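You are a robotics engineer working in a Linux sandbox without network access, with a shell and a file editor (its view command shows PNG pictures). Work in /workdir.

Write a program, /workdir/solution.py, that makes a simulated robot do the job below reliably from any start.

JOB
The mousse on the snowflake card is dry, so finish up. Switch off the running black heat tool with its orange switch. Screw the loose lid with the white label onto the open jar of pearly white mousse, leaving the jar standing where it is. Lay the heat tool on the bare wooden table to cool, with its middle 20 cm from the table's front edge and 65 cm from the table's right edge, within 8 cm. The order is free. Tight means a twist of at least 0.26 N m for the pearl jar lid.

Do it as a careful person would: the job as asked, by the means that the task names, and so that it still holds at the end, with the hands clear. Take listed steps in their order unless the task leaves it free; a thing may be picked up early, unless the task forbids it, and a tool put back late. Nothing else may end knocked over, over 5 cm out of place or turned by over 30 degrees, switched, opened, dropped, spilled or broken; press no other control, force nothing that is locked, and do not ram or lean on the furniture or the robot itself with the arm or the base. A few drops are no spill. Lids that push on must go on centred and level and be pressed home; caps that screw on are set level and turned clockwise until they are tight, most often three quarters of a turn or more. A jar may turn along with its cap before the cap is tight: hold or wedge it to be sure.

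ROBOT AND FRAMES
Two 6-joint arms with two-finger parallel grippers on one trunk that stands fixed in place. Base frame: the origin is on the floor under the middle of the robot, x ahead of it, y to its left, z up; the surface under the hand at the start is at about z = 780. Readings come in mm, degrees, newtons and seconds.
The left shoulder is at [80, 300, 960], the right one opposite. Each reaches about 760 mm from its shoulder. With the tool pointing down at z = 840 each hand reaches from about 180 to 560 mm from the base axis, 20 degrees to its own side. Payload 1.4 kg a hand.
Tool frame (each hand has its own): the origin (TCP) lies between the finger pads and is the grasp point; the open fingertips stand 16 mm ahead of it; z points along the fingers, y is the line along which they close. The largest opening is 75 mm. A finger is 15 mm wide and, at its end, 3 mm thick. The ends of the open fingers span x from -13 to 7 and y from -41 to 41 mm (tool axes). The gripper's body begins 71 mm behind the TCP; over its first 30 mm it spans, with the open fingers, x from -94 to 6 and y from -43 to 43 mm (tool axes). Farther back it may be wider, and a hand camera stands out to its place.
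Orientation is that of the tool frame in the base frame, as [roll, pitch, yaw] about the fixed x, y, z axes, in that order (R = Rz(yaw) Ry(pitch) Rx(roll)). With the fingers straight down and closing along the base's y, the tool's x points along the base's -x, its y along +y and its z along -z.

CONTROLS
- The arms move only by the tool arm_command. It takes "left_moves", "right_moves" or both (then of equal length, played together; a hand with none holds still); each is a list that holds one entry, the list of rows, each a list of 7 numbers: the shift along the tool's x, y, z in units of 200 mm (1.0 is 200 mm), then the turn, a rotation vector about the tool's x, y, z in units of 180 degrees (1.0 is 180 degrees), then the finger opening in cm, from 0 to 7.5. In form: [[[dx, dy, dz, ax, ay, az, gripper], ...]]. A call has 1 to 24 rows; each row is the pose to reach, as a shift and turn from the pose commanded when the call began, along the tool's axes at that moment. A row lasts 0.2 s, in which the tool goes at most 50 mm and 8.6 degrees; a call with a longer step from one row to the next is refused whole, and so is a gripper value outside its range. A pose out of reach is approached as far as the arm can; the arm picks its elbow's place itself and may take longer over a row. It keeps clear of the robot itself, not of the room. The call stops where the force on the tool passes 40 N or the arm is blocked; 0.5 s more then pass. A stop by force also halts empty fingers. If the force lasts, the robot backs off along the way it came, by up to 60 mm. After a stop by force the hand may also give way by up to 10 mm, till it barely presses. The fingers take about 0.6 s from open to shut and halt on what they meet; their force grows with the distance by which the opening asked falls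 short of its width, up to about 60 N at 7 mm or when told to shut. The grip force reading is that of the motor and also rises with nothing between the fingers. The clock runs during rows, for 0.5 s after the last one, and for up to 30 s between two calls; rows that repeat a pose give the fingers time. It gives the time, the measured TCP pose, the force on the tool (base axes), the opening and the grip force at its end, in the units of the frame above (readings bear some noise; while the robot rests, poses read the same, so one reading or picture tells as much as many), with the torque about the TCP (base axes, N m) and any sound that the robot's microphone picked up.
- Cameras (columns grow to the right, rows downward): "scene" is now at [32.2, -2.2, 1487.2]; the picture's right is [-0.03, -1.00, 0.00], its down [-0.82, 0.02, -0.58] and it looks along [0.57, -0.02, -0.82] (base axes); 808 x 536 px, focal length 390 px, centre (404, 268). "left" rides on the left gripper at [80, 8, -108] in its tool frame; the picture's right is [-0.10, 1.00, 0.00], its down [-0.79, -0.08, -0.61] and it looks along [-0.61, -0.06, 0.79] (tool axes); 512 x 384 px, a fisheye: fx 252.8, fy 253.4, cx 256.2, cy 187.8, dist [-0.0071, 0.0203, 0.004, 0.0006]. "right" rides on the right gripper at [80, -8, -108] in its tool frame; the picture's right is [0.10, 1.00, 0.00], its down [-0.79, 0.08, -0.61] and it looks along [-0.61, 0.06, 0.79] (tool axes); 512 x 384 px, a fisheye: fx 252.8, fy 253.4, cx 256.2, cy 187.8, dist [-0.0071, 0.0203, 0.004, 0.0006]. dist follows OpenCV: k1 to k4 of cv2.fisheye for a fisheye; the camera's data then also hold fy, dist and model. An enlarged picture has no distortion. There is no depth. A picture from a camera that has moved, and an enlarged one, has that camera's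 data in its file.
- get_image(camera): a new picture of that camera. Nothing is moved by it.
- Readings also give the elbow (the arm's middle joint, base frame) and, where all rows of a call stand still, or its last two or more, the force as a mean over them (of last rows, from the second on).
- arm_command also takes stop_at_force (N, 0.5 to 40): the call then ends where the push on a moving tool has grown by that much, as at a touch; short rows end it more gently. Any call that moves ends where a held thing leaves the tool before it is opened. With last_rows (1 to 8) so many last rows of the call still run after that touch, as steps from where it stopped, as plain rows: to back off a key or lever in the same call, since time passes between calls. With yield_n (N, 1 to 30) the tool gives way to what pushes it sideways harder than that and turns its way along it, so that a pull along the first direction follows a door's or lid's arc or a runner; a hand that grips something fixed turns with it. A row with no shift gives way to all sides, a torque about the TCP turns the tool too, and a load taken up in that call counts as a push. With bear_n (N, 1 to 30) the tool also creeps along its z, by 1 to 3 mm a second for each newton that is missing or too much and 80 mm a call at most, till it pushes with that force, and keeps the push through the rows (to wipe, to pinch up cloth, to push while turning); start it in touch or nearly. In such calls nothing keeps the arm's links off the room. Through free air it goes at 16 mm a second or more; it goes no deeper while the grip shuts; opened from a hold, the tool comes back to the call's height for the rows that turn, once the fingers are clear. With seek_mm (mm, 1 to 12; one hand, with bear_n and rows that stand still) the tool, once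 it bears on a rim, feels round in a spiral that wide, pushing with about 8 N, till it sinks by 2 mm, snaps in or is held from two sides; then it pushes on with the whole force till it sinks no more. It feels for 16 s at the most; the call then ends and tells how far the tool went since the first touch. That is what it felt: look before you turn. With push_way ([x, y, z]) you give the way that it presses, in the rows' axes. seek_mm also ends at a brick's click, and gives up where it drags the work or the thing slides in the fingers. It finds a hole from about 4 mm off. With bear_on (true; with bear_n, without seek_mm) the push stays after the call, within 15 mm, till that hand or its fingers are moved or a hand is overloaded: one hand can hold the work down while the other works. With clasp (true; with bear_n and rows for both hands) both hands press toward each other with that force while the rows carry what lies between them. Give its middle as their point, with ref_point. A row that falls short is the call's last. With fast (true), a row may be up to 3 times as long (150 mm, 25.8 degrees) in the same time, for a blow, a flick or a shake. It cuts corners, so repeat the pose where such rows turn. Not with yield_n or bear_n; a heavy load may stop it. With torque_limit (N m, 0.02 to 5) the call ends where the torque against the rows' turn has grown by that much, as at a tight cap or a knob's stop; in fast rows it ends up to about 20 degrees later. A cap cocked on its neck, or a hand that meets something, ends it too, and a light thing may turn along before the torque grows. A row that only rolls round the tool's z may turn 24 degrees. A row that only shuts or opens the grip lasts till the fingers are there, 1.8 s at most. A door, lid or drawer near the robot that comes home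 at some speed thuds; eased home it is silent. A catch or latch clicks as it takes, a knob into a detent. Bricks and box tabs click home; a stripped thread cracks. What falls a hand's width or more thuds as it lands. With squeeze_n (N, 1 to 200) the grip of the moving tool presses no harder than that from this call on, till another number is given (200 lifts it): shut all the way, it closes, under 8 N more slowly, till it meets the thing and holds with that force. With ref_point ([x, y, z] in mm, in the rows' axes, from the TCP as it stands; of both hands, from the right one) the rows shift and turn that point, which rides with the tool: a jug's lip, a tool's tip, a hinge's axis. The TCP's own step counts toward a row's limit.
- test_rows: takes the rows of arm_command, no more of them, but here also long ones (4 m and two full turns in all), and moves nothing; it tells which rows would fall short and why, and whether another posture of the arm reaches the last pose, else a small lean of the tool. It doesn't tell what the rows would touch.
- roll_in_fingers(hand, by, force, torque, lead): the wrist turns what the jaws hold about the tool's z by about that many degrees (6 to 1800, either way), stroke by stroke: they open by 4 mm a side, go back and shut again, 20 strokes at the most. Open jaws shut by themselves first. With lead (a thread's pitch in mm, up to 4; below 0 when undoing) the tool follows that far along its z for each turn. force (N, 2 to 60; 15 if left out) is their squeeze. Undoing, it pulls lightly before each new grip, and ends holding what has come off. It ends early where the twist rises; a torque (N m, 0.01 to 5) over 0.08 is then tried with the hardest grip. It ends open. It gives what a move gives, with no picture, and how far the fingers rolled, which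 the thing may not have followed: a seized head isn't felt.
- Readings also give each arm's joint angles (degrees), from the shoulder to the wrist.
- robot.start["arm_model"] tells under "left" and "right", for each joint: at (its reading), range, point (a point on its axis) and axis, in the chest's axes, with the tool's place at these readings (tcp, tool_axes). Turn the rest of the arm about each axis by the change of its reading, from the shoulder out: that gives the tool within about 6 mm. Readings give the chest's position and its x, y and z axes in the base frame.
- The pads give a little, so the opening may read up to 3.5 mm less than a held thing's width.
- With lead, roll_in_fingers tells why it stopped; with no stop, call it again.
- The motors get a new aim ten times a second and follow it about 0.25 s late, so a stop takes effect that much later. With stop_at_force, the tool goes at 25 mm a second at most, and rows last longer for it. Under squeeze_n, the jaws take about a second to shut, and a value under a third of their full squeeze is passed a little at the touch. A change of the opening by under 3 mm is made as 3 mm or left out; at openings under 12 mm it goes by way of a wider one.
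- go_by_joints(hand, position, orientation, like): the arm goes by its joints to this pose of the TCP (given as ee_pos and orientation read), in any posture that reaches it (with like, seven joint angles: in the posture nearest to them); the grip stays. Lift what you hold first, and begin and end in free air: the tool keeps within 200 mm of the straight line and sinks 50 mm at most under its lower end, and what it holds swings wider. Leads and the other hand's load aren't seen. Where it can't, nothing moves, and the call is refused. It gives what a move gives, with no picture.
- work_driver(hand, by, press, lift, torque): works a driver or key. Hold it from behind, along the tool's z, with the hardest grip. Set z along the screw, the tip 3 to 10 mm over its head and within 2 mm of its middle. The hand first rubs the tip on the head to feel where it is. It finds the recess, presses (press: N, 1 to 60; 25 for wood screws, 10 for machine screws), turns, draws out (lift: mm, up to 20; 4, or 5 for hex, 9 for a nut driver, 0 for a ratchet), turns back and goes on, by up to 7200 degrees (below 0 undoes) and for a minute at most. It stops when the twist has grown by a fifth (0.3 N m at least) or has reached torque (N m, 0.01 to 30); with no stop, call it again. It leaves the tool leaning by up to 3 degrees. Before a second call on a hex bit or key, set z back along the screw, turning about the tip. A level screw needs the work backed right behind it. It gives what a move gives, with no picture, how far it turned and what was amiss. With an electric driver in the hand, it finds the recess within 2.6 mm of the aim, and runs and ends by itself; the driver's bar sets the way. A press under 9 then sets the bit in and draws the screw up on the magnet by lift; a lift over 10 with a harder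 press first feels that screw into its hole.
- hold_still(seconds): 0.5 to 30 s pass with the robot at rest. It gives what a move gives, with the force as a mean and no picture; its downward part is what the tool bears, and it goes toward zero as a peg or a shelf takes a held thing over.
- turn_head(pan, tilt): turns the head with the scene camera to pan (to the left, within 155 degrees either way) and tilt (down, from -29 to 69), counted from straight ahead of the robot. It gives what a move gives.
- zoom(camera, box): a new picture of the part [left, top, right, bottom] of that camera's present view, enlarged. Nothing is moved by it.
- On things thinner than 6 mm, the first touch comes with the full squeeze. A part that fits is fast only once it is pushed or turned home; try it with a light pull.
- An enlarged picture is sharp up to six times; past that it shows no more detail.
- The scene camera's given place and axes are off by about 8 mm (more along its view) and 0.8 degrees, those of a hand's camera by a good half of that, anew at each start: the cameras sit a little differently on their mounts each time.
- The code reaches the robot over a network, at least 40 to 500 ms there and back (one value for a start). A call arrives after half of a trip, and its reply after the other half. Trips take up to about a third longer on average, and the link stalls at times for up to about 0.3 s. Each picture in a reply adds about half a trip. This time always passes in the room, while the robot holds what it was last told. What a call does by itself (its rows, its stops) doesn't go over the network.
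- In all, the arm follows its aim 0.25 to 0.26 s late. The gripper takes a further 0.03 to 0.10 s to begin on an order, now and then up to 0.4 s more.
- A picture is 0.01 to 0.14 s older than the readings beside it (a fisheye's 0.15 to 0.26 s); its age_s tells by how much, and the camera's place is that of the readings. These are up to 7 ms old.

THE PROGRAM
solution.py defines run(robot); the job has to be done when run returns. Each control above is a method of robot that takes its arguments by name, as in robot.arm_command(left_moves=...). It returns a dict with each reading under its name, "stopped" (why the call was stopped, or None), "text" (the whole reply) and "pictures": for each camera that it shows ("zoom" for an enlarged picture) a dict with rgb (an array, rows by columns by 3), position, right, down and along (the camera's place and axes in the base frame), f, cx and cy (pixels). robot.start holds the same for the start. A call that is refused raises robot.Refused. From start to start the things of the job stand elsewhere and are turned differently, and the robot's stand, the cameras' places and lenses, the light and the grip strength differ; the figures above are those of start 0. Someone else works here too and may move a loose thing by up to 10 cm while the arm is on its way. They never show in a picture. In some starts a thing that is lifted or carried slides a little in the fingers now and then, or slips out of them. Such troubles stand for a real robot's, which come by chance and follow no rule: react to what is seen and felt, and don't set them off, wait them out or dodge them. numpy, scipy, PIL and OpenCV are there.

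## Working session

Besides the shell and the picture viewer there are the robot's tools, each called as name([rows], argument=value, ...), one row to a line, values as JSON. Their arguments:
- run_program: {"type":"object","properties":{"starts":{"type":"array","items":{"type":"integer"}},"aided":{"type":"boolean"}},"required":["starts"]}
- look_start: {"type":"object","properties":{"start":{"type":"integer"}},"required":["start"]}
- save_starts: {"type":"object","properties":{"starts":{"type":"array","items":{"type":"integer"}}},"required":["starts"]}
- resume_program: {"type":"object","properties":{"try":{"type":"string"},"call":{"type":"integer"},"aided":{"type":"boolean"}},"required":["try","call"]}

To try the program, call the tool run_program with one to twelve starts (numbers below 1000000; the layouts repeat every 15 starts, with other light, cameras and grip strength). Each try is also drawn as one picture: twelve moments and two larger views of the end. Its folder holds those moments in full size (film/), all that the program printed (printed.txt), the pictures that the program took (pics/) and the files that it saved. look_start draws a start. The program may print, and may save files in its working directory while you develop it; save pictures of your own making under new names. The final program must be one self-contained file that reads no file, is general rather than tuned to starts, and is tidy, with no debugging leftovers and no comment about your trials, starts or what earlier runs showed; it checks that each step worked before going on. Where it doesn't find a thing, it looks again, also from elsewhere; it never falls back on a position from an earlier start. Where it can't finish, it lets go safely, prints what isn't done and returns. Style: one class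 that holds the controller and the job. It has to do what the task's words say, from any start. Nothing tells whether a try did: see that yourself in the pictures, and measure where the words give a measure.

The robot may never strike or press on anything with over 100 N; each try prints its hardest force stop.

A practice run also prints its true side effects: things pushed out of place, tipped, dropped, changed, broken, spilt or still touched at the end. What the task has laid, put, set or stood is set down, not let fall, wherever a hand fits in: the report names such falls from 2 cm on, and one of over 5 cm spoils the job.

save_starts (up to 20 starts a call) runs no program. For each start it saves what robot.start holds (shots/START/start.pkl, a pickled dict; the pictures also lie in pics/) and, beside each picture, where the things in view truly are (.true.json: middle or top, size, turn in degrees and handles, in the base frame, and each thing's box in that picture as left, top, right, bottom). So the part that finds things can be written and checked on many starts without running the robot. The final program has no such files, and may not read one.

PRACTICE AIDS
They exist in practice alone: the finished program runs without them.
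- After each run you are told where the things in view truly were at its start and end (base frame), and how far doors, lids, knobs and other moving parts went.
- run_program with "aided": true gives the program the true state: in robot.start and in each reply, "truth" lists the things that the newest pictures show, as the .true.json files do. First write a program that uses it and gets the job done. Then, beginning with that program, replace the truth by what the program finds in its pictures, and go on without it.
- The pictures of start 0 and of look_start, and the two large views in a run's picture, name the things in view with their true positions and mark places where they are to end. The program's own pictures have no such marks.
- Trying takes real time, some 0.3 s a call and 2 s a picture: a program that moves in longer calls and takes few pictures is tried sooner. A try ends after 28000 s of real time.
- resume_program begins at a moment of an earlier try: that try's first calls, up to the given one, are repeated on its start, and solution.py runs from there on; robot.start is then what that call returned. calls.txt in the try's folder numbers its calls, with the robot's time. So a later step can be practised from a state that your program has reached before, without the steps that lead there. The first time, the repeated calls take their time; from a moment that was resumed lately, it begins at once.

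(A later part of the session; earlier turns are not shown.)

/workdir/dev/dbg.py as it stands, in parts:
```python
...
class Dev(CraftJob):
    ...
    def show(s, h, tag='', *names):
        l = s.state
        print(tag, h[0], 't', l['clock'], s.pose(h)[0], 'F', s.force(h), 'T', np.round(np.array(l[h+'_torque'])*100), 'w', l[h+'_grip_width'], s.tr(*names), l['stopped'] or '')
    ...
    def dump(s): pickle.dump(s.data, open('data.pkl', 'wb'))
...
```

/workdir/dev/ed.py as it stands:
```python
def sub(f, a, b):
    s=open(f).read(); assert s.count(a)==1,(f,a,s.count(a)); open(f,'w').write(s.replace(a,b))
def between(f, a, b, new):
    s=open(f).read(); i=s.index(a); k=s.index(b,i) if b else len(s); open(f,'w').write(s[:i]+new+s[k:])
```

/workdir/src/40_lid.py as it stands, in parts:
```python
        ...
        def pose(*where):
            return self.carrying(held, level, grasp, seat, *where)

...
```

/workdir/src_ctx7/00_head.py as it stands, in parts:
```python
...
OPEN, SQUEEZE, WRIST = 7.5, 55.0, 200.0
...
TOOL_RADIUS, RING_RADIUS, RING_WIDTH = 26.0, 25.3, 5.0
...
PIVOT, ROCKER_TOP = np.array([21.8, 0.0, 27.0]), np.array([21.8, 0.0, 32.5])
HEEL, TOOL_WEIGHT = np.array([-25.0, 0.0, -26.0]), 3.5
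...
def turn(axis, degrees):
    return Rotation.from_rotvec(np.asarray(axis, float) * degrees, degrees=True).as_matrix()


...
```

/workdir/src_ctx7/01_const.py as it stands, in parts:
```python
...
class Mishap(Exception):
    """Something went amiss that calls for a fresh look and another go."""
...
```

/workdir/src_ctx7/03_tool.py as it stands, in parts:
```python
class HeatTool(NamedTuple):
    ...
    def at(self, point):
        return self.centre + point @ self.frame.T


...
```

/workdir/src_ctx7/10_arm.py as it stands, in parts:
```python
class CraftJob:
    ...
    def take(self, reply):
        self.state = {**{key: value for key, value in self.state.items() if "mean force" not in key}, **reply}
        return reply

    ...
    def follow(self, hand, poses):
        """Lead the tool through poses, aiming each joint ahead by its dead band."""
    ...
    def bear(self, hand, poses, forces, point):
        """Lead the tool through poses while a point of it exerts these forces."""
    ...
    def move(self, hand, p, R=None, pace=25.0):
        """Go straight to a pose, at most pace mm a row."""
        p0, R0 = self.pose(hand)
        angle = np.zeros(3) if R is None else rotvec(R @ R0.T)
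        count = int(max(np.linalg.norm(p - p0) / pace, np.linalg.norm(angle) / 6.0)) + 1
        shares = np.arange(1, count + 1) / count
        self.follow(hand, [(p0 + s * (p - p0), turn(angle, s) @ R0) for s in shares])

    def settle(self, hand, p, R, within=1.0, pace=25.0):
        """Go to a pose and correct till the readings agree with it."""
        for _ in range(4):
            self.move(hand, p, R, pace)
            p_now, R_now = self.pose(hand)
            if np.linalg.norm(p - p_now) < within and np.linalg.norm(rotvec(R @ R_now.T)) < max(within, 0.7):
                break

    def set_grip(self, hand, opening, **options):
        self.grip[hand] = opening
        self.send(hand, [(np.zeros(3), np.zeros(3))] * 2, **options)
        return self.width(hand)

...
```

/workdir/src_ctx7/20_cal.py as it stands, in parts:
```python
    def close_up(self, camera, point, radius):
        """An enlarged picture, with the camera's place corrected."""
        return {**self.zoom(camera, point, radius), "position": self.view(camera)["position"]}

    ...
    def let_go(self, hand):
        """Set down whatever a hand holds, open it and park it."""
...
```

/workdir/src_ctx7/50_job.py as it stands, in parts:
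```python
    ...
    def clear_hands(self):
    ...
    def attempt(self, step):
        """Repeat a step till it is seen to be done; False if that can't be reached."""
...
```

run_program(starts=[48161], aided=true)

```text
start 48161: the program ran to its end; ended at 282 s after 307 calls; force stops 0; side effects: none; picture: runs/052_start48161/film.png
truly, at the start (base frame, mm): heat tool switch middle [517.0, -103.0, 841.0], turned to 14.0 degrees (shut 0.0, open 14.0); pearl mousse jar middle [312.0, 26.0, 795.0], turned -48.0 degrees; heat tool middle [541.0, -78.0, 813.0], turned 45.0 degrees; craft table middle [602.0, 0.0, 390.0], turned -90.0 degrees; plain teal card middle [495.0, 385.0, 780.0], its own corners [[436.0, 451.0, 780.0], [446.0, 311.0, 780.0], [554.0, 319.0, 780.0], [544.0, 459.0, 780.0]], 100% lying open; pearl jar lid middle [340.0, 160.0, 787.0], turned -90.0 degrees; craft spatula middle [300.0, 404.0, 786.0], turned -90.0 degrees; heat tool cord middle [555.0, -409.0, 788.0]; right tape strip middle [583.0, -132.0, 789.0], turned -90.0 degrees; white card middle [630.0, 390.0, 780.0], its own corners [[582.0, 464.0, 780.0], [570.0, 325.0, 780.0], [678.0, 316.0, 780.0], [690.0, 455.0, 780.0]], 100% lying open; wire stand middle [582.0, -102.0, 813.0], turned to 0.0 degrees (shut 0.0, open 65.0); snowflake stencil middle [577.0, -57.0, 787.0], turned -84.0 degrees; heat tool plug middle [580.0, -575.0, 828.0], turned -90.0 degrees; left tape strip middle [543.0, 4.0, 789.0], turned -90.0 degrees; teal snowflake card middle [612.0, 46.0, 787.0], its own corners [[525.0, 62.0, 787.0], [618.0, -43.0, 788.0], [698.0, 29.0, 787.0], [606.0, 134.0, 787.0]], 100% lying open; brown gift tag middle [750.0, 370.0, 781.0], turned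 -82.0 degrees
truly, at the end (base frame, mm): heat tool switch middle [363.0, -234.0, 834.0], turned to -0.1 degrees (shut 0.0, open 14.0); pearl mousse jar middle [317.0, 27.0, 795.0], turned -73.0 degrees; heat tool middle [359.0, -200.0, 806.0], turned 95.0 degrees; craft table middle [602.0, 0.0, 390.0], turned -90.0 degrees; craft spatula middle [300.0, 404.0, 786.0], turned -90.0 degrees; plain teal card middle [495.0, 385.0, 780.0], its own corners [[436.0, 451.0, 780.0], [446.0, 311.0, 780.0], [554.0, 319.0, 780.0], [544.0, 459.0, 780.0]], 100% lying open; wire stand middle [417.0, -161.0, 804.0], turned to 37.2 degrees (shut 0.0, open 65.0); heat tool cord middle [563.0, -452.0, 788.0]; heat tool plug middle [580.0, -575.0, 828.0], turned -90.0 degrees; white card middle [630.0, 390.0, 780.0], its own corners [[582.0, 464.0, 780.0], [570.0, 325.0, 780.0], [678.0, 316.0, 780.0], [690.0, 455.0, 780.0]], 100% lying open; pearl jar lid middle [317.0, 27.0, 806.0], turned -44.0 degrees; cotton rag middle [545.0, 696.0, 781.0], its own corners [[427.0, 809.0, 781.0], [428.0, 593.0, 781.0], [647.0, 592.0, 781.0], [647.0, 807.0, 782.0]], 100% lying open; right tape strip middle [589.0, -126.0, 789.0], turned -89.0 degrees
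truly, parts that move: heat tool switch turns from 0 (shut) to 14 (open) degrees: 14 at the start, -2.1 to 14 on the way, -0.1 at the end; wire stand turns from 0 (shut) to 65 (open) degrees: 0 at the start, 0 to 37.2 on the way, 37.2 at the end
   grasp left [-26.1  10. ]
The job is done. [21. 19. 29. 33. 29. 35.] 26 0.314 run 0.13 strokes 2
```

```bash
cd /workdir && cut -c1-230 runs/052_start48161/log.txt | sed -n 1,60p; grep -h "wire stand turns" -r runs/*/printed.txt | head -3; ls runs/052_start48161/film
```

```text
eat_tool/carry_heat_tool r t 14.6 [ 489.2 -125.1  926.5] F [-2.  -1.7 -0.4] T [-4.  8. -5.] w 75.0 tool [541, -78, 813] 45.0 0 switch [517, -103, 841] 14.0  stand [582, -102, 813] 0.0  
    tool [ 506.1 -115.7  815. ] [46.7 -0.  -2.7] 11.8 True end [ 0.4  1.  63.3]
    tool [ 505.4 -114.1  814.5] [46.5 -1.  -3.3] 13.1 True end [17.1 -4.1 30.4]
l/carry_heat_tool/settle r t 20.0 [522.7 -94.9 817.6] F [-4.9 -3.   0.9] T [-1.  3.  5.] w 75.0 tool [541, -78, 813] 45.0 0 switch [517, -103, 841] 14.0  stand [582, -102, 813] 0.0  
l/carry_heat_tool/settle r t 20.9 [522.  -96.4 814.3] F [-0.6 -0.3  2.2] T [-2. -2.  2.] w 75.0 tool [541, -78, 813] 45.0 0 switch [517, -103, 841] 14.0  stand [582, -102, 813] 0.0  
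grip r t 22.5 [521.7 -96.1 812.8] F [-0.4 -0.5  1.5] T [ 5. -1.  2.] w 51.6 tool [542, -79, 813] 46.0 0 stand [583, -102, 813] 0.0  
ool/carry_heat_tool/bear r t 24.6 [524.8 -92.5 815.8] F [ 5.7  2.6 -3.6] T [-16.   9.  -7.] w 51.6 tool [543, -73, 818] 47.0 6 switch [517, -100, 842] 14.0  stand [584, -96, 819] -0.0  
l/carry_heat_tool/settle r t 26.4 [524.  -94.4 841.7] F [ 3.1  2.3 -2.8] T [-5. -6. -3.] w 48.2 tool [544, -72, 813] 47.0 1 switch [520, -98, 841] 14.0  stand [585, -94, 812] 0.0  
l/carry_heat_tool/settle r t 27.8 [521.9 -94.  841. ] F [-1.4 -0.5 -1.3] T [10. -2. -4.] w 48.1 tool [542, -73, 813] 47.0 1 switch [519, -99, 841] 14.0  stand [583, -95, 812] 0.0  
l/carry_heat_tool/settle r t 29.2 [521.9 -95.6 840.6] F [-1.1  1.2  0.5] T [ 3. -5.  1.] w 48.1 tool [541, -73, 813] 47.0 1 switch [518, -99, 841] 14.0  stand [583, -96, 812] 0.0  
l/carry_heat_tool/settle r t 30.3 [521.7 -95.5 840.1] F [-3.6 -1.3  2.8] T [ 3. -4.  6.] w 48.1 tool [541, -73, 813] 47.0 1 switch [518, -99, 841] 14.0  stand [583, -96, 812] 0.0  
eat_tool/carry_heat_tool r t 34.9 [ 364.8 -231.9  831.9] F [ 4.2  0.7 -2.7] T [ -3.  -6. -10.] w 47.6 tool [359, -200, 807] 98.0 2 switch [365, -234, 836] 14.0  stand [415, -158, 804] 37.2  
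eat_tool/carry_heat_tool r t 36.5 [ 364.7 -229.5  829.9] F [-0.3 -3.2  5. ] T [ 8. -8.  0.] w 47.5 tool [359, -200, 806] 98.0 1 switch [364, -235, 834] 14.0  stand [415, -159, 805] 37.2  
y_heat_tool/let_go/relax r t 38.5 [ 363.8 -230.2  830.1] F [ 1.9  0.1 -0.2] T [-3.  9. -7.] w 47.5 tool [359, -200, 806] 98.0 1 switch [364, -234, 834] 14.0  stand [415, -159, 805] 37.2  
grip r t 46.2 [ 361.6 -231.   825.2] F [ 0.1 -0.8  2.5] T [ 4.  3. -7.] w 75.0 tool [359, -200, 806] 95.0 2 stand [417, -160, 804] 37.2  
grip r t 59.9 [ 360.9 -235.8  942.2] F [-4.  -1.7 -1.2] T [ 2. -3.  0.] w 14.2 tool [359, -200, 806] 95.0 2 stand [417, -160, 804] 37.2  
    tool [ 368.5 -256.6  801.9] [98.3  0.5  0.7] 19.8 True end [26.2 10.5 97.1]
    tool [ 368.2 -257.3  802.4] [98.3  0.7  0.9] 19.8 True end [25.5  0.1 83. ]
    tool [ 367.6 -257.3  803. ] [98.2  0.7  0.8] 19.0 True end [21.9 -0.  52.9]
_off/level_rocker/settle r t 66.3 [ 365.7 -236.9  856.2] F [-0.3  0.   2.5] T [-7. -5.  1.] w 14.2 tool [359, -200, 806] 95.0 2 switch [363, -234, 834] 13.7  stand [417, -160, 804] 37.2  
_off/level_rocker/settle r t 67.3 [ 365.6 -236.5  856.6] F [ 0.9  0.6 -0.4] T [-9. -1. -4.] w 14.2 tool [359, -200, 806] 95.0 2 switch [363, -234, 834] 13.9  stand [417, -161, 804] 37.2  
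_off/level_rocker/settle r t 68.3 [ 366.3 -236.4  856.8] F [ 3.5  1.1 -0.2] T [-10.   1.  -1.] w 14.2 tool [359, -200, 806] 95.0 2 switch [363, -234, 834] 13.9  stand [417, -160, 804] 37.2  
_off/level_rocker/settle r t 69.3 [ 366.1 -235.5  856.8] F [ 0.1  0.4 -0.5] T [-4.  3.  1.] w 14.2 tool [359, -200, 806] 95.0 2 switch [363, -234, 834] 13.9  stand [417, -160, 804] 37.2  
ch_off/level_rocker/bear r t 71.0 [ 366.6 -236.1  855.7] F [3.6 0.6 5.6] T [-5.  5.  1.] w 14.2 tool [359, -200, 806] 95.0 2 switch [363, -234, 834] 13.5  stand [417, -161, 804] 37.2  
ch_off/level_rocker/bear r t 73.2 [ 365.9 -238.4  851.8] F [-1.   1.  11.8] T [-7.  3.  2.] w 14.2 tool [359, -200, 806] 95.0 1 switch [363, -234, 834] -2.1  stand [417, -161, 805] 37.2  
ch_off/level_rocker/bear r t 75.5 [ 365.7 -237.2  853.6] F [ 0.3 -0.1  0.5] T [-5.  2.  0.] w 14.2 tool [359, -200, 806] 95.0 1 switch [363, -234, 834] -0.1  stand [417, -161, 805] 37.2  
/switch_off/level_rocker r t 76.9 [ 367.5 -236.   872. ] F [ 0.5 -0.4 -1.9] T [-1. -6.  3.] w 14.2 tool [359, -200, 806] 95.0 2 switch [363, -234, 834] -0.1  stand [417, -161, 804] 37.2  
    tool [ 365.7 -256.2  807. ] [98.6 -0.3 -0.9] -1.6 False end [21.9 -5.1 50.9]
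grip r t 79.9 [ 366.3 -233.9  873.8] F [ 3.5  0.4 -0.4] T [-1. -1.  7.] w 75.0 tool [359, -200, 806] 95.0 2 stand [417, -161, 804] 37.2  
   grasp left [-26.1  10. ]
    lid [341.2 165.9 791.3] [ 0.8 -3.1] rel [25.9  6.8 77.3]
    lid [341.6 163.1 792.3] [ 0.8 -3.2] rel [24.6 -2.2 29.1]
    lid [342.4 161.6 792.8] [ 0.7 -3.1] rel [19.4 -0.7  1.7]
grip l t 101.0 [340.5 161.2 798.7] F [ 1.2 -0.6 -0.2] T [-2. -2. -1.] w 72.0 lid [339, 159, 787] -90.0 0 jar [312, 26, 795] -48.0 0 
    lid [341.4 161.1 792. ] [ 0.7 -3.1] rel [0.1 0.  6.7]
    offset [ 11.5 -16.3  57.4] true [ 12.  -17.   57.2] held [ 0.1 -0.2  6.6] [-10.    0.1]
      true [-9.9 -0.3 -1.8] tilts 8 0 jar [312.  26.] F [ 0.2 -0.8  2.6] read [-10.    0.7  -2.3]
      true [-9.9 -0.3 -1.8] tilts 8 0 jar [312.  26.] F [-1.6  0.3  0.6] read [-10.3   0.4  -2.2]
p0 -0.01 up [-0.3 -3. ] l t 120.2 [320.1  25.  822.9] F [-0.8  0.2  7.7] T [-25. -12.  -2.] w 72.0 lid [316, 21, 810] -111.0 0 jar [316, 21, 795] -42.0 0 
      true [ 0.   0.  -6.8] tilts 0 0 jar [316.  21.] F [-0.7 -0.5  7.7] read [ 5.7  1.2 -6.5]
p20 0.11 up [-0.3 -2.8] l t 122.3 [321.2  25.1 822.2] F [ 0.5 -0.8 13.6] T [-22. -10.  10.] w 72.0 lid [318, 22, 809] -130.0 0 jar [318, 22, 795] -46.0 0 
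p0 -0.02 up [-0.4 -2.7] l t 124.2 [322.4  25.3 823.3] F [-1.8  1.8 -0.3] T [-8. -5. -2.] w 72.0 lid [318, 22, 809] -130.0 0 jar [318, 22, 795] -46.0 0 
      true [ 0.   0.  -7.8] tilts 0 0 jar [318.  22.] F [-2.4 -0.9 -0.3] read [ 5.7  4.8 -6.1]
grip l t 125.2 [322.8  25.2 823.1] F [ 0.5 -0.4  0.4] T [-1.  2.  1.] w 75.0 lid [318, 22, 809] -130.0 0 jar [318, 22, 795] -46.0 0 
    lid [323.7  27.1 816.2] [-0.4 -2.8] rel [26.   6.4 55.3]
    lid [322.8  28.1 814.8] [ 0.3 -3. ] rel [25.9 -1.6 29.6]
    lid [322.2  25.7 815.4] [ 0.3 -2.9] rel [22.1 -2.4  0.8]
    lid [321.5  25.  814.9] [ 0.3 -3. ] rel [21.2 -1.2  2.1]
grip l t 157.2 [319.   23.5 822.1] F [ 3.1 -2.6 -0.1] T [-2.  6.  2.] w 71.8 lid [318, 22, 809] -127.0 0 jar [318, 22, 795] -43.0 0 
    lid [321.5  25.2 816.1] [-0.1 -3.1] rel [-1.8 -0.   6.4]
p0 0.02 up [ 0.7 -4.2] l t 159.6 [315.   27.4 815.2] F [ 2.1 -1.  27.8] T [-25.  -5.   2.] w 71.8 lid [318, 22, 809] -127.0 0 jar [318, 22, 795] -43.0 0 
p0 -0.02 up [ 0.5 -4.2] l t 161.1 [314.7  27.3 815.1] F [ 2.4 -0.9 30.7] T [-8. 11. -1.] w 71.8 lid [318, 22, 809] -127.0 0 jar [318, 22, 795] -43.0 0 
p15 0.15 up [ 0.6 -4.2] l t 162.9 [314.5  28.1 814.8] F [ 1.5 -1.3 33.6] T [-27. -12.  14.] w 71.8 lid [318, 22, 809] -140.0 0 jar [318, 22, 795] -43.0 0 
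p15 0.19 up [ 0.4 -4.3] l t 164.8 [314.5  28.6 814.6] F [ 0.9 -0.3 34.4] T [-33.  -9.  19.] w 71.8 lid [318, 22, 809] -154.0 0 jar [318, 22, 795] -43.0 0 
p15 0.16 up [ 0.3 -4.2] l t 166.7 [314.7  29.1 814.6] F [ 1.6 -1.1 35.3] T [-34. -11.  15.] w 71.8 lid [318, 22, 809] -168.0 0 jar [318, 22, 795] -43.0 0 
p15 0.15 up [ 0. -4.] l t 168.6 [315.1  29.6 814.6] F [ 1.4 -1.8 35.2] T [-38. -11.  14.] w 71.8 lid [318, 22, 808] 179.0 0 jar [318, 22, 795] -43.0 0 
p15 0.13 up [-0.1 -3.7] l t 170.4 [315.2  30.  814.5] F [ 2.7 -2.9 34.8] T [-33.  -5.  13.] w 71.8 lid [318, 22, 808] 165.0 0 jar [318, 22, 795] -43.0 0 
p15 0.11 up [-0.1 -3.4] l t 172.3 [315.4  30.  814.4] F [ 0.9 -0.4 35.5] T [-50.  -1.  11.] w 71.8 lid [318, 22, 808] 152.0 0 jar [318, 22, 795] -43.0 0 
p15 0.12 up [-0.1 -2.9] l t 174.2 [315.8  29.9 814.4] F [ 1.2 -1.1 35. ] T [-41.   7.  12.] w 71.8 lid [318, 22, 808] 138.0 0 jar [318, 22, 795] -43.0 0 
p15 0.08 up [ 0.1 -2.5] l t 176.0 [316.3  30.  814.2] F [-0.8  0.9 34.8] T [-43.  -2.   8.] w 71.8 lid [318, 22, 808] 124.0 0 jar [318, 22, 795] -43.0 0 
00_0s.png
01_10s.png
02_35s.png
03_55s.png
04_80s.png
05_93s.png
06_119s.png
07_142s.png
08_178s.png
09_233s.png
10_276s.png
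11_282s.png
```

View /workdir/runs/052_start48161/film.png

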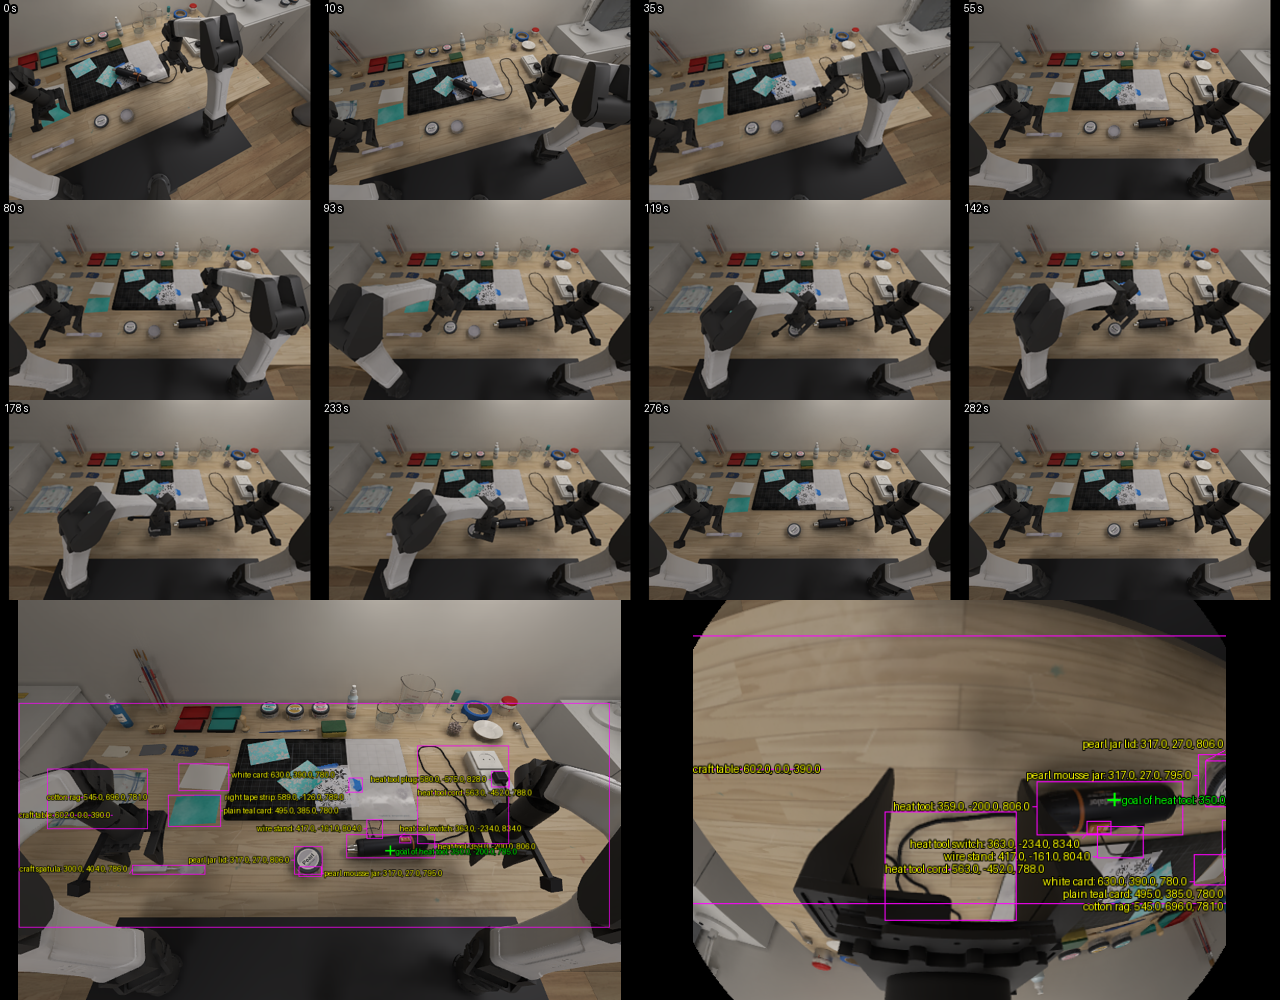

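```bash
cd /workdir && python3 - <<'EOF'
import re,glob
for f in sorted(glob.glob('runs/0[3-5]*/log.txt')):
    L=open(f).read().splitlines()
    out=[]
    for l in L:
        m=re.match(r'\s+true \[(.*?)\] tilts (\S+) (\S+).*F \[(.*?)\] read \[(.*?)\]',l)
        if m:
            t=[float(v) for v in m[1].split()]; F=[float(v) for v in m[4].split()]; r=[float(v) for v in m[5].split()]
            out.append(f"({t[2]:.1f} t{m[2]} F{F[2]:.0f} r{r[2]:.1f})")
    if out: print(f.split('/')[1], ' '.join(out))
EOF
```

```text
035_start10 (-0.8 t8 F4 r-1.5) (-0.8 t8 F3 r-2.0) (-6.8 t0 F8 r-11.5) (-7.8 t0 F2 r-9.6)
035_start14 (-1.8 t8 F3 r-2.4) (-2.8 t8 F2 r-2.4) (-6.8 t1 F7 r-5.8) (-7.8 t0 F-0 r-5.7)
035_start8 (-1.8 t8 F4 r2.2) (-1.8 t8 F2 r2.1) (-1.8 t8 F3 r-1.2) (-1.8 t8 F3 r-1.3) (0.2 t0 F10 r0.7) (-7.8 t0 F4 r-7.4)
043_start104674 (-1.8 t9 F4 r-1.6) (-1.8 t9 F2 r-1.5) (-7.8 t0 F6 r-6.7) (-7.8 t0 F0 r-5.9)
043_start3112 (-1.8 t8 F3 r-1.3) (-1.8 t8 F3 r-1.4) (0.2 t0 F9 r-0.7) (-7.8 t0 F3 r-7.6)
043_start61235 (-1.8 t8 F4 r-1.6) (-2.8 t8 F3 r-2.1) (-7.8 t0 F6 r-8.1) (-7.8 t0 F1 r-7.3)
043_start81452 (-1.8 t8 F2 r-2.6) (-2.8 t8 F2 r-2.8) (-7.8 t0 F6 r-11.1) (-7.8 t0 F-1 r-7.2)
045_start4 (-2.8 t12 F4 r-2.2) (-2.8 t12 F4 r-2.2) (-7.8 t3 F9 r-4.2) (-7.8 t3 F2 r-3.8)
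045_start5 (-1.8 t8 F3 r-2.6) (-2.8 t8 F3 r-2.5) (-6.8 t1 F8 r-7.3) (-7.8 t0 F1 r-6.9)
045_start8 (-1.8 t10 F3 r-1.4) (-2.8 t10 F2 r-2.2) (-6.8 t1 F7 r-6.1) (-7.8 t0 F0 r-4.7)
052_start48161 (-1.8 t8 F3 r-2.3) (-1.8 t8 F1 r-2.2) (-6.8 t0 F8 r-6.5) (-7.8 t0 F-0 r-6.1)
```

```bash
cd /workdir && python3 - <<'EOF'
import re,glob
for f in sorted(glob.glob('runs/0[3-5]*/log.txt')):
    L=open(f).read().splitlines()
    out=[]
    for l in L:
        if 'carry_heat_tool' in l or (l.startswith('grip r') and ('tool' in l or len(out)<4)):
            m=re.search(r' r t (\S+) \[(.*?)\] F \[(.*?)\].* w (\S+) (?:tool \[(.*?)\] (\S+) (\S+))?',l)
            if not m or float(m[4])>60 or float(m[4])<20: continue
            p=[float(v) for v in m[2].split()]
            s=f"{m[4]}"
            if m[5]: s+=f"/{p[2]-float(m[5].split(',')[2]):.0f}/{m[7]}"
            out.append(s)
    if out: print(f.split('/')[1], ' '.join(out))
EOF
```

```text
038_start0 51.5 51.5 51.5 51.5 51.5 51.5 51.5
038_start1 51.6 51.6 51.6 51.6 51.6
038_start3 51.5 51.5 51.5 51.5 51.5
038_start4 51.6 51.6 51.6 51.6 51.6
038_start5 51.6 51.6 51.6 51.6 51.6
038_start6 51.8 51.8 51.8 51.8 51.8 51.8 51.8
039_start107 51.8 51.6 51.6 51.6 51.6 51.6 51.6
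039_start112 51.8 51.8 51.8 51.8 51.5 51.5
039_start113 51.4 51.4 51.4 51.4 51.4
039_start114 51.8 51.8 51.8 51.8 51.8 51.8 51.8 51.8
039_start115 51.6 51.6 51.6 51.6 51.6 51.6
039_start116 51.8 51.5 51.5 51.5 51.5
039_start117 51.5 51.5 51.5 51.5 51.5 51.5
039_start118 51.6 51.6 51.6 51.6 51.6
039_start119 51.6 51.6 51.6 51.6 51.6
040_start104674 51.5 51.7 51.7 51.7 51.5 51.7 51.7 48.0 48.0
040_start11785 51.5 51.5 51.5 51.5 51.5 51.5 51.5
040_start120896 51.7 51.7 51.7 51.7 51.7
040_start13907 51.7 51.7 51.7 51.2 51.2 51.2
040_start2015 51.5 51.5 51.5 51.5 51.5
040_start3112 51.5 51.5 51.5 51.5 51.5
040_start40433 51.5 51.5 51.5 51.5 51.5 51.5
040_start5129 51.7 51.7 51.7 51.5 51.5
040_start61235 51.4 51.4 51.4 51.4 51.4 51.4 51.4 51.4 51.4
040_start7346 51.7 51.7 51.7 51.7 51.7
040_start81452 51.5 51.5 51.5 51.9 51.9 51.9 51.9 51.5 51.5
040_start9563 51.6 51.6 51.6 51.6 51.6 51.6
048_start17 51.8/5/0 51.8/5/6 51.8/5/5 51.8/6/5 51.8/2/7 51.5/3/3 51.5/1/6 51.5/1/7 51.5/-5/9 51.5/-3/5
048_start19 51.5/3/0 51.5/3/6 51.5/3/6 51.5/2/3 51.5/0/1 51.5/5/1 51.5/6/3 51.5/5/3 51.5/4/1 51.5/5/5
048_start20 51.5/4/0 51.5/2/6 51.5/3/6 51.5/3/2 51.5/2/5 51.5/2/7 51.5/-0/6 51.5/1/5
048_start22 51.8/2/0 51.8/0/5 51.8/0/6 51.8/-1/5 51.5/0/0 51.5/-2/5 51.5/-3/6 51.5/-7/7 51.5/-5/4
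048_start25 51.5/3/0 51.5/1/6 51.5/2/5 51.5/2/6 51.5/-0/6 51.8/-1/10 51.8/-4/11 51.8/-3/10 51.8/-4/12 51.8/-2/10
048_start26 51.7/-0/0 51.7/-3/6 51.7/-2/5 51.7/-3/5 51.7/-9/8 52.0/-1/9 52.0/-4/10 52.0/-5/9 52.0/-5/10 52.0/-8/13 52.0/-4/10
048_start29 51.7/-18/0 51.7/-24/5 51.7/-25/6 51.7/-2/4 52.1/-7/2 52.1/-8/5 52.1/-8/5 52.1/-9/5 52.1/-6/5 52.1/-6/2
048_start38 51.5/1/0 51.5/-0/6 51.5/2/0 51.5/0/6 51.5/-0/6 51.5/0/6 51.5/-0/2 51.5/-2/6 51.5/-3/6 51.5/-1/6 51.5/-3/7 51.5/-2/3 51.5/-0/3
049_start0 51.5
049_start11 51.7
049_start2 51.6
049_start4 51.6 51.6
049_start6 51.5
049_start9563 51.6
052_start48161 51.6/-0/0 51.6/-2/6 48.2/29/1 48.1/28/1 48.1/28/1 48.1/27/1 47.6/25/2 47.5/24/1
```

```bash
cd /workdir && python3 - <<'EOF'
import sys; sys.path.insert(0,'dev')
from ed import *
between('src/30_tool.py', '''        if abs(self.set_grip("right", 0, squeeze_n=SQUEEZE) - 2 * TOOL_RADIUS) > 6:''', '''    def lay_heat_tool''', '''        if abs(self.set_grip("right", 0, squeeze_n=SQUEEZE) - 2 * TOOL_RADIUS) > 6:
            raise Mishap("the fingers missed the heat tool")
        (p, R), heel = self.pose("right"), tool.at(HEEL)
        check_hold = self.watch_hold((tool.at(PIVOT / 2) - p) @ R)

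        def carried(share, pitch, lift):
            raised, turned = turn(tool.frame[:, 1], -pitch), turn(Z, share * angle)
            return (middle + share * shift + lift * Z + turned @ (heel + raised @ (p - heel) - middle),
                    turned @ raised @ R)

        self.bear("right", [carried(0, pitch, 0) for pitch in (1, 2.5, 4, 5.5)],
                  np.outer([0.4, 0.7, 1, 1], TOOL_WEIGHT * Z), (middle - p) @ R)
        self.settle("right", *carried(0, 6, 16), within=5, pace=4)
        shares = np.linspace(0, 1, int(max(np.linalg.norm(shift) / 12, abs(angle) / 3)) + 2)[1:]
        for leg in np.array_split(shares, len(shares) // 6 + 1):
            check_hold()
            self.follow("right", [carried(share, 6, 16) for share in leg])
        check_hold()
        self.move("right", *carried(1, 1.5, 6), pace=4)
        self.let_go("right")

''')
EOF
cat > dev/e27.py <<'EOF'
class D2(Dev):
    def watch_hold(s, point):
        def look():
            p, R = s.pose('right')
            s.close_up('right', p + R @ point, 55)
            s.take(s.robot.hold_still(seconds=0.5)) if False else None
            s.show('right', 'HOLD', 'heat tool')
        look()
        return look
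def run(robot):
    j = D2(robot); j.verbose = lambda n: 'relax' in n or ('carry_heat_tool' in n and 'home_in' not in n and 'park' not in n and 'set_down' not in n)
    import contextlib, io
    out = io.StringIO()
    try:
        with contextlib.redirect_stdout(out): j.clear_hands(); print('The result', j.attempt(j.lay_heat_tool))
    finally:
        open('log.txt', 'w').write(out.getvalue()); j.dump()
        print('\n'.join(l[:200] for l in out.getvalue().splitlines() if l.startswith(('Trouble', 'While', 'Not', 'The', '   grasp', 'DROP'))))
EOF
dev/mk.sh dev/e27.py
```

```text
(no output)
```

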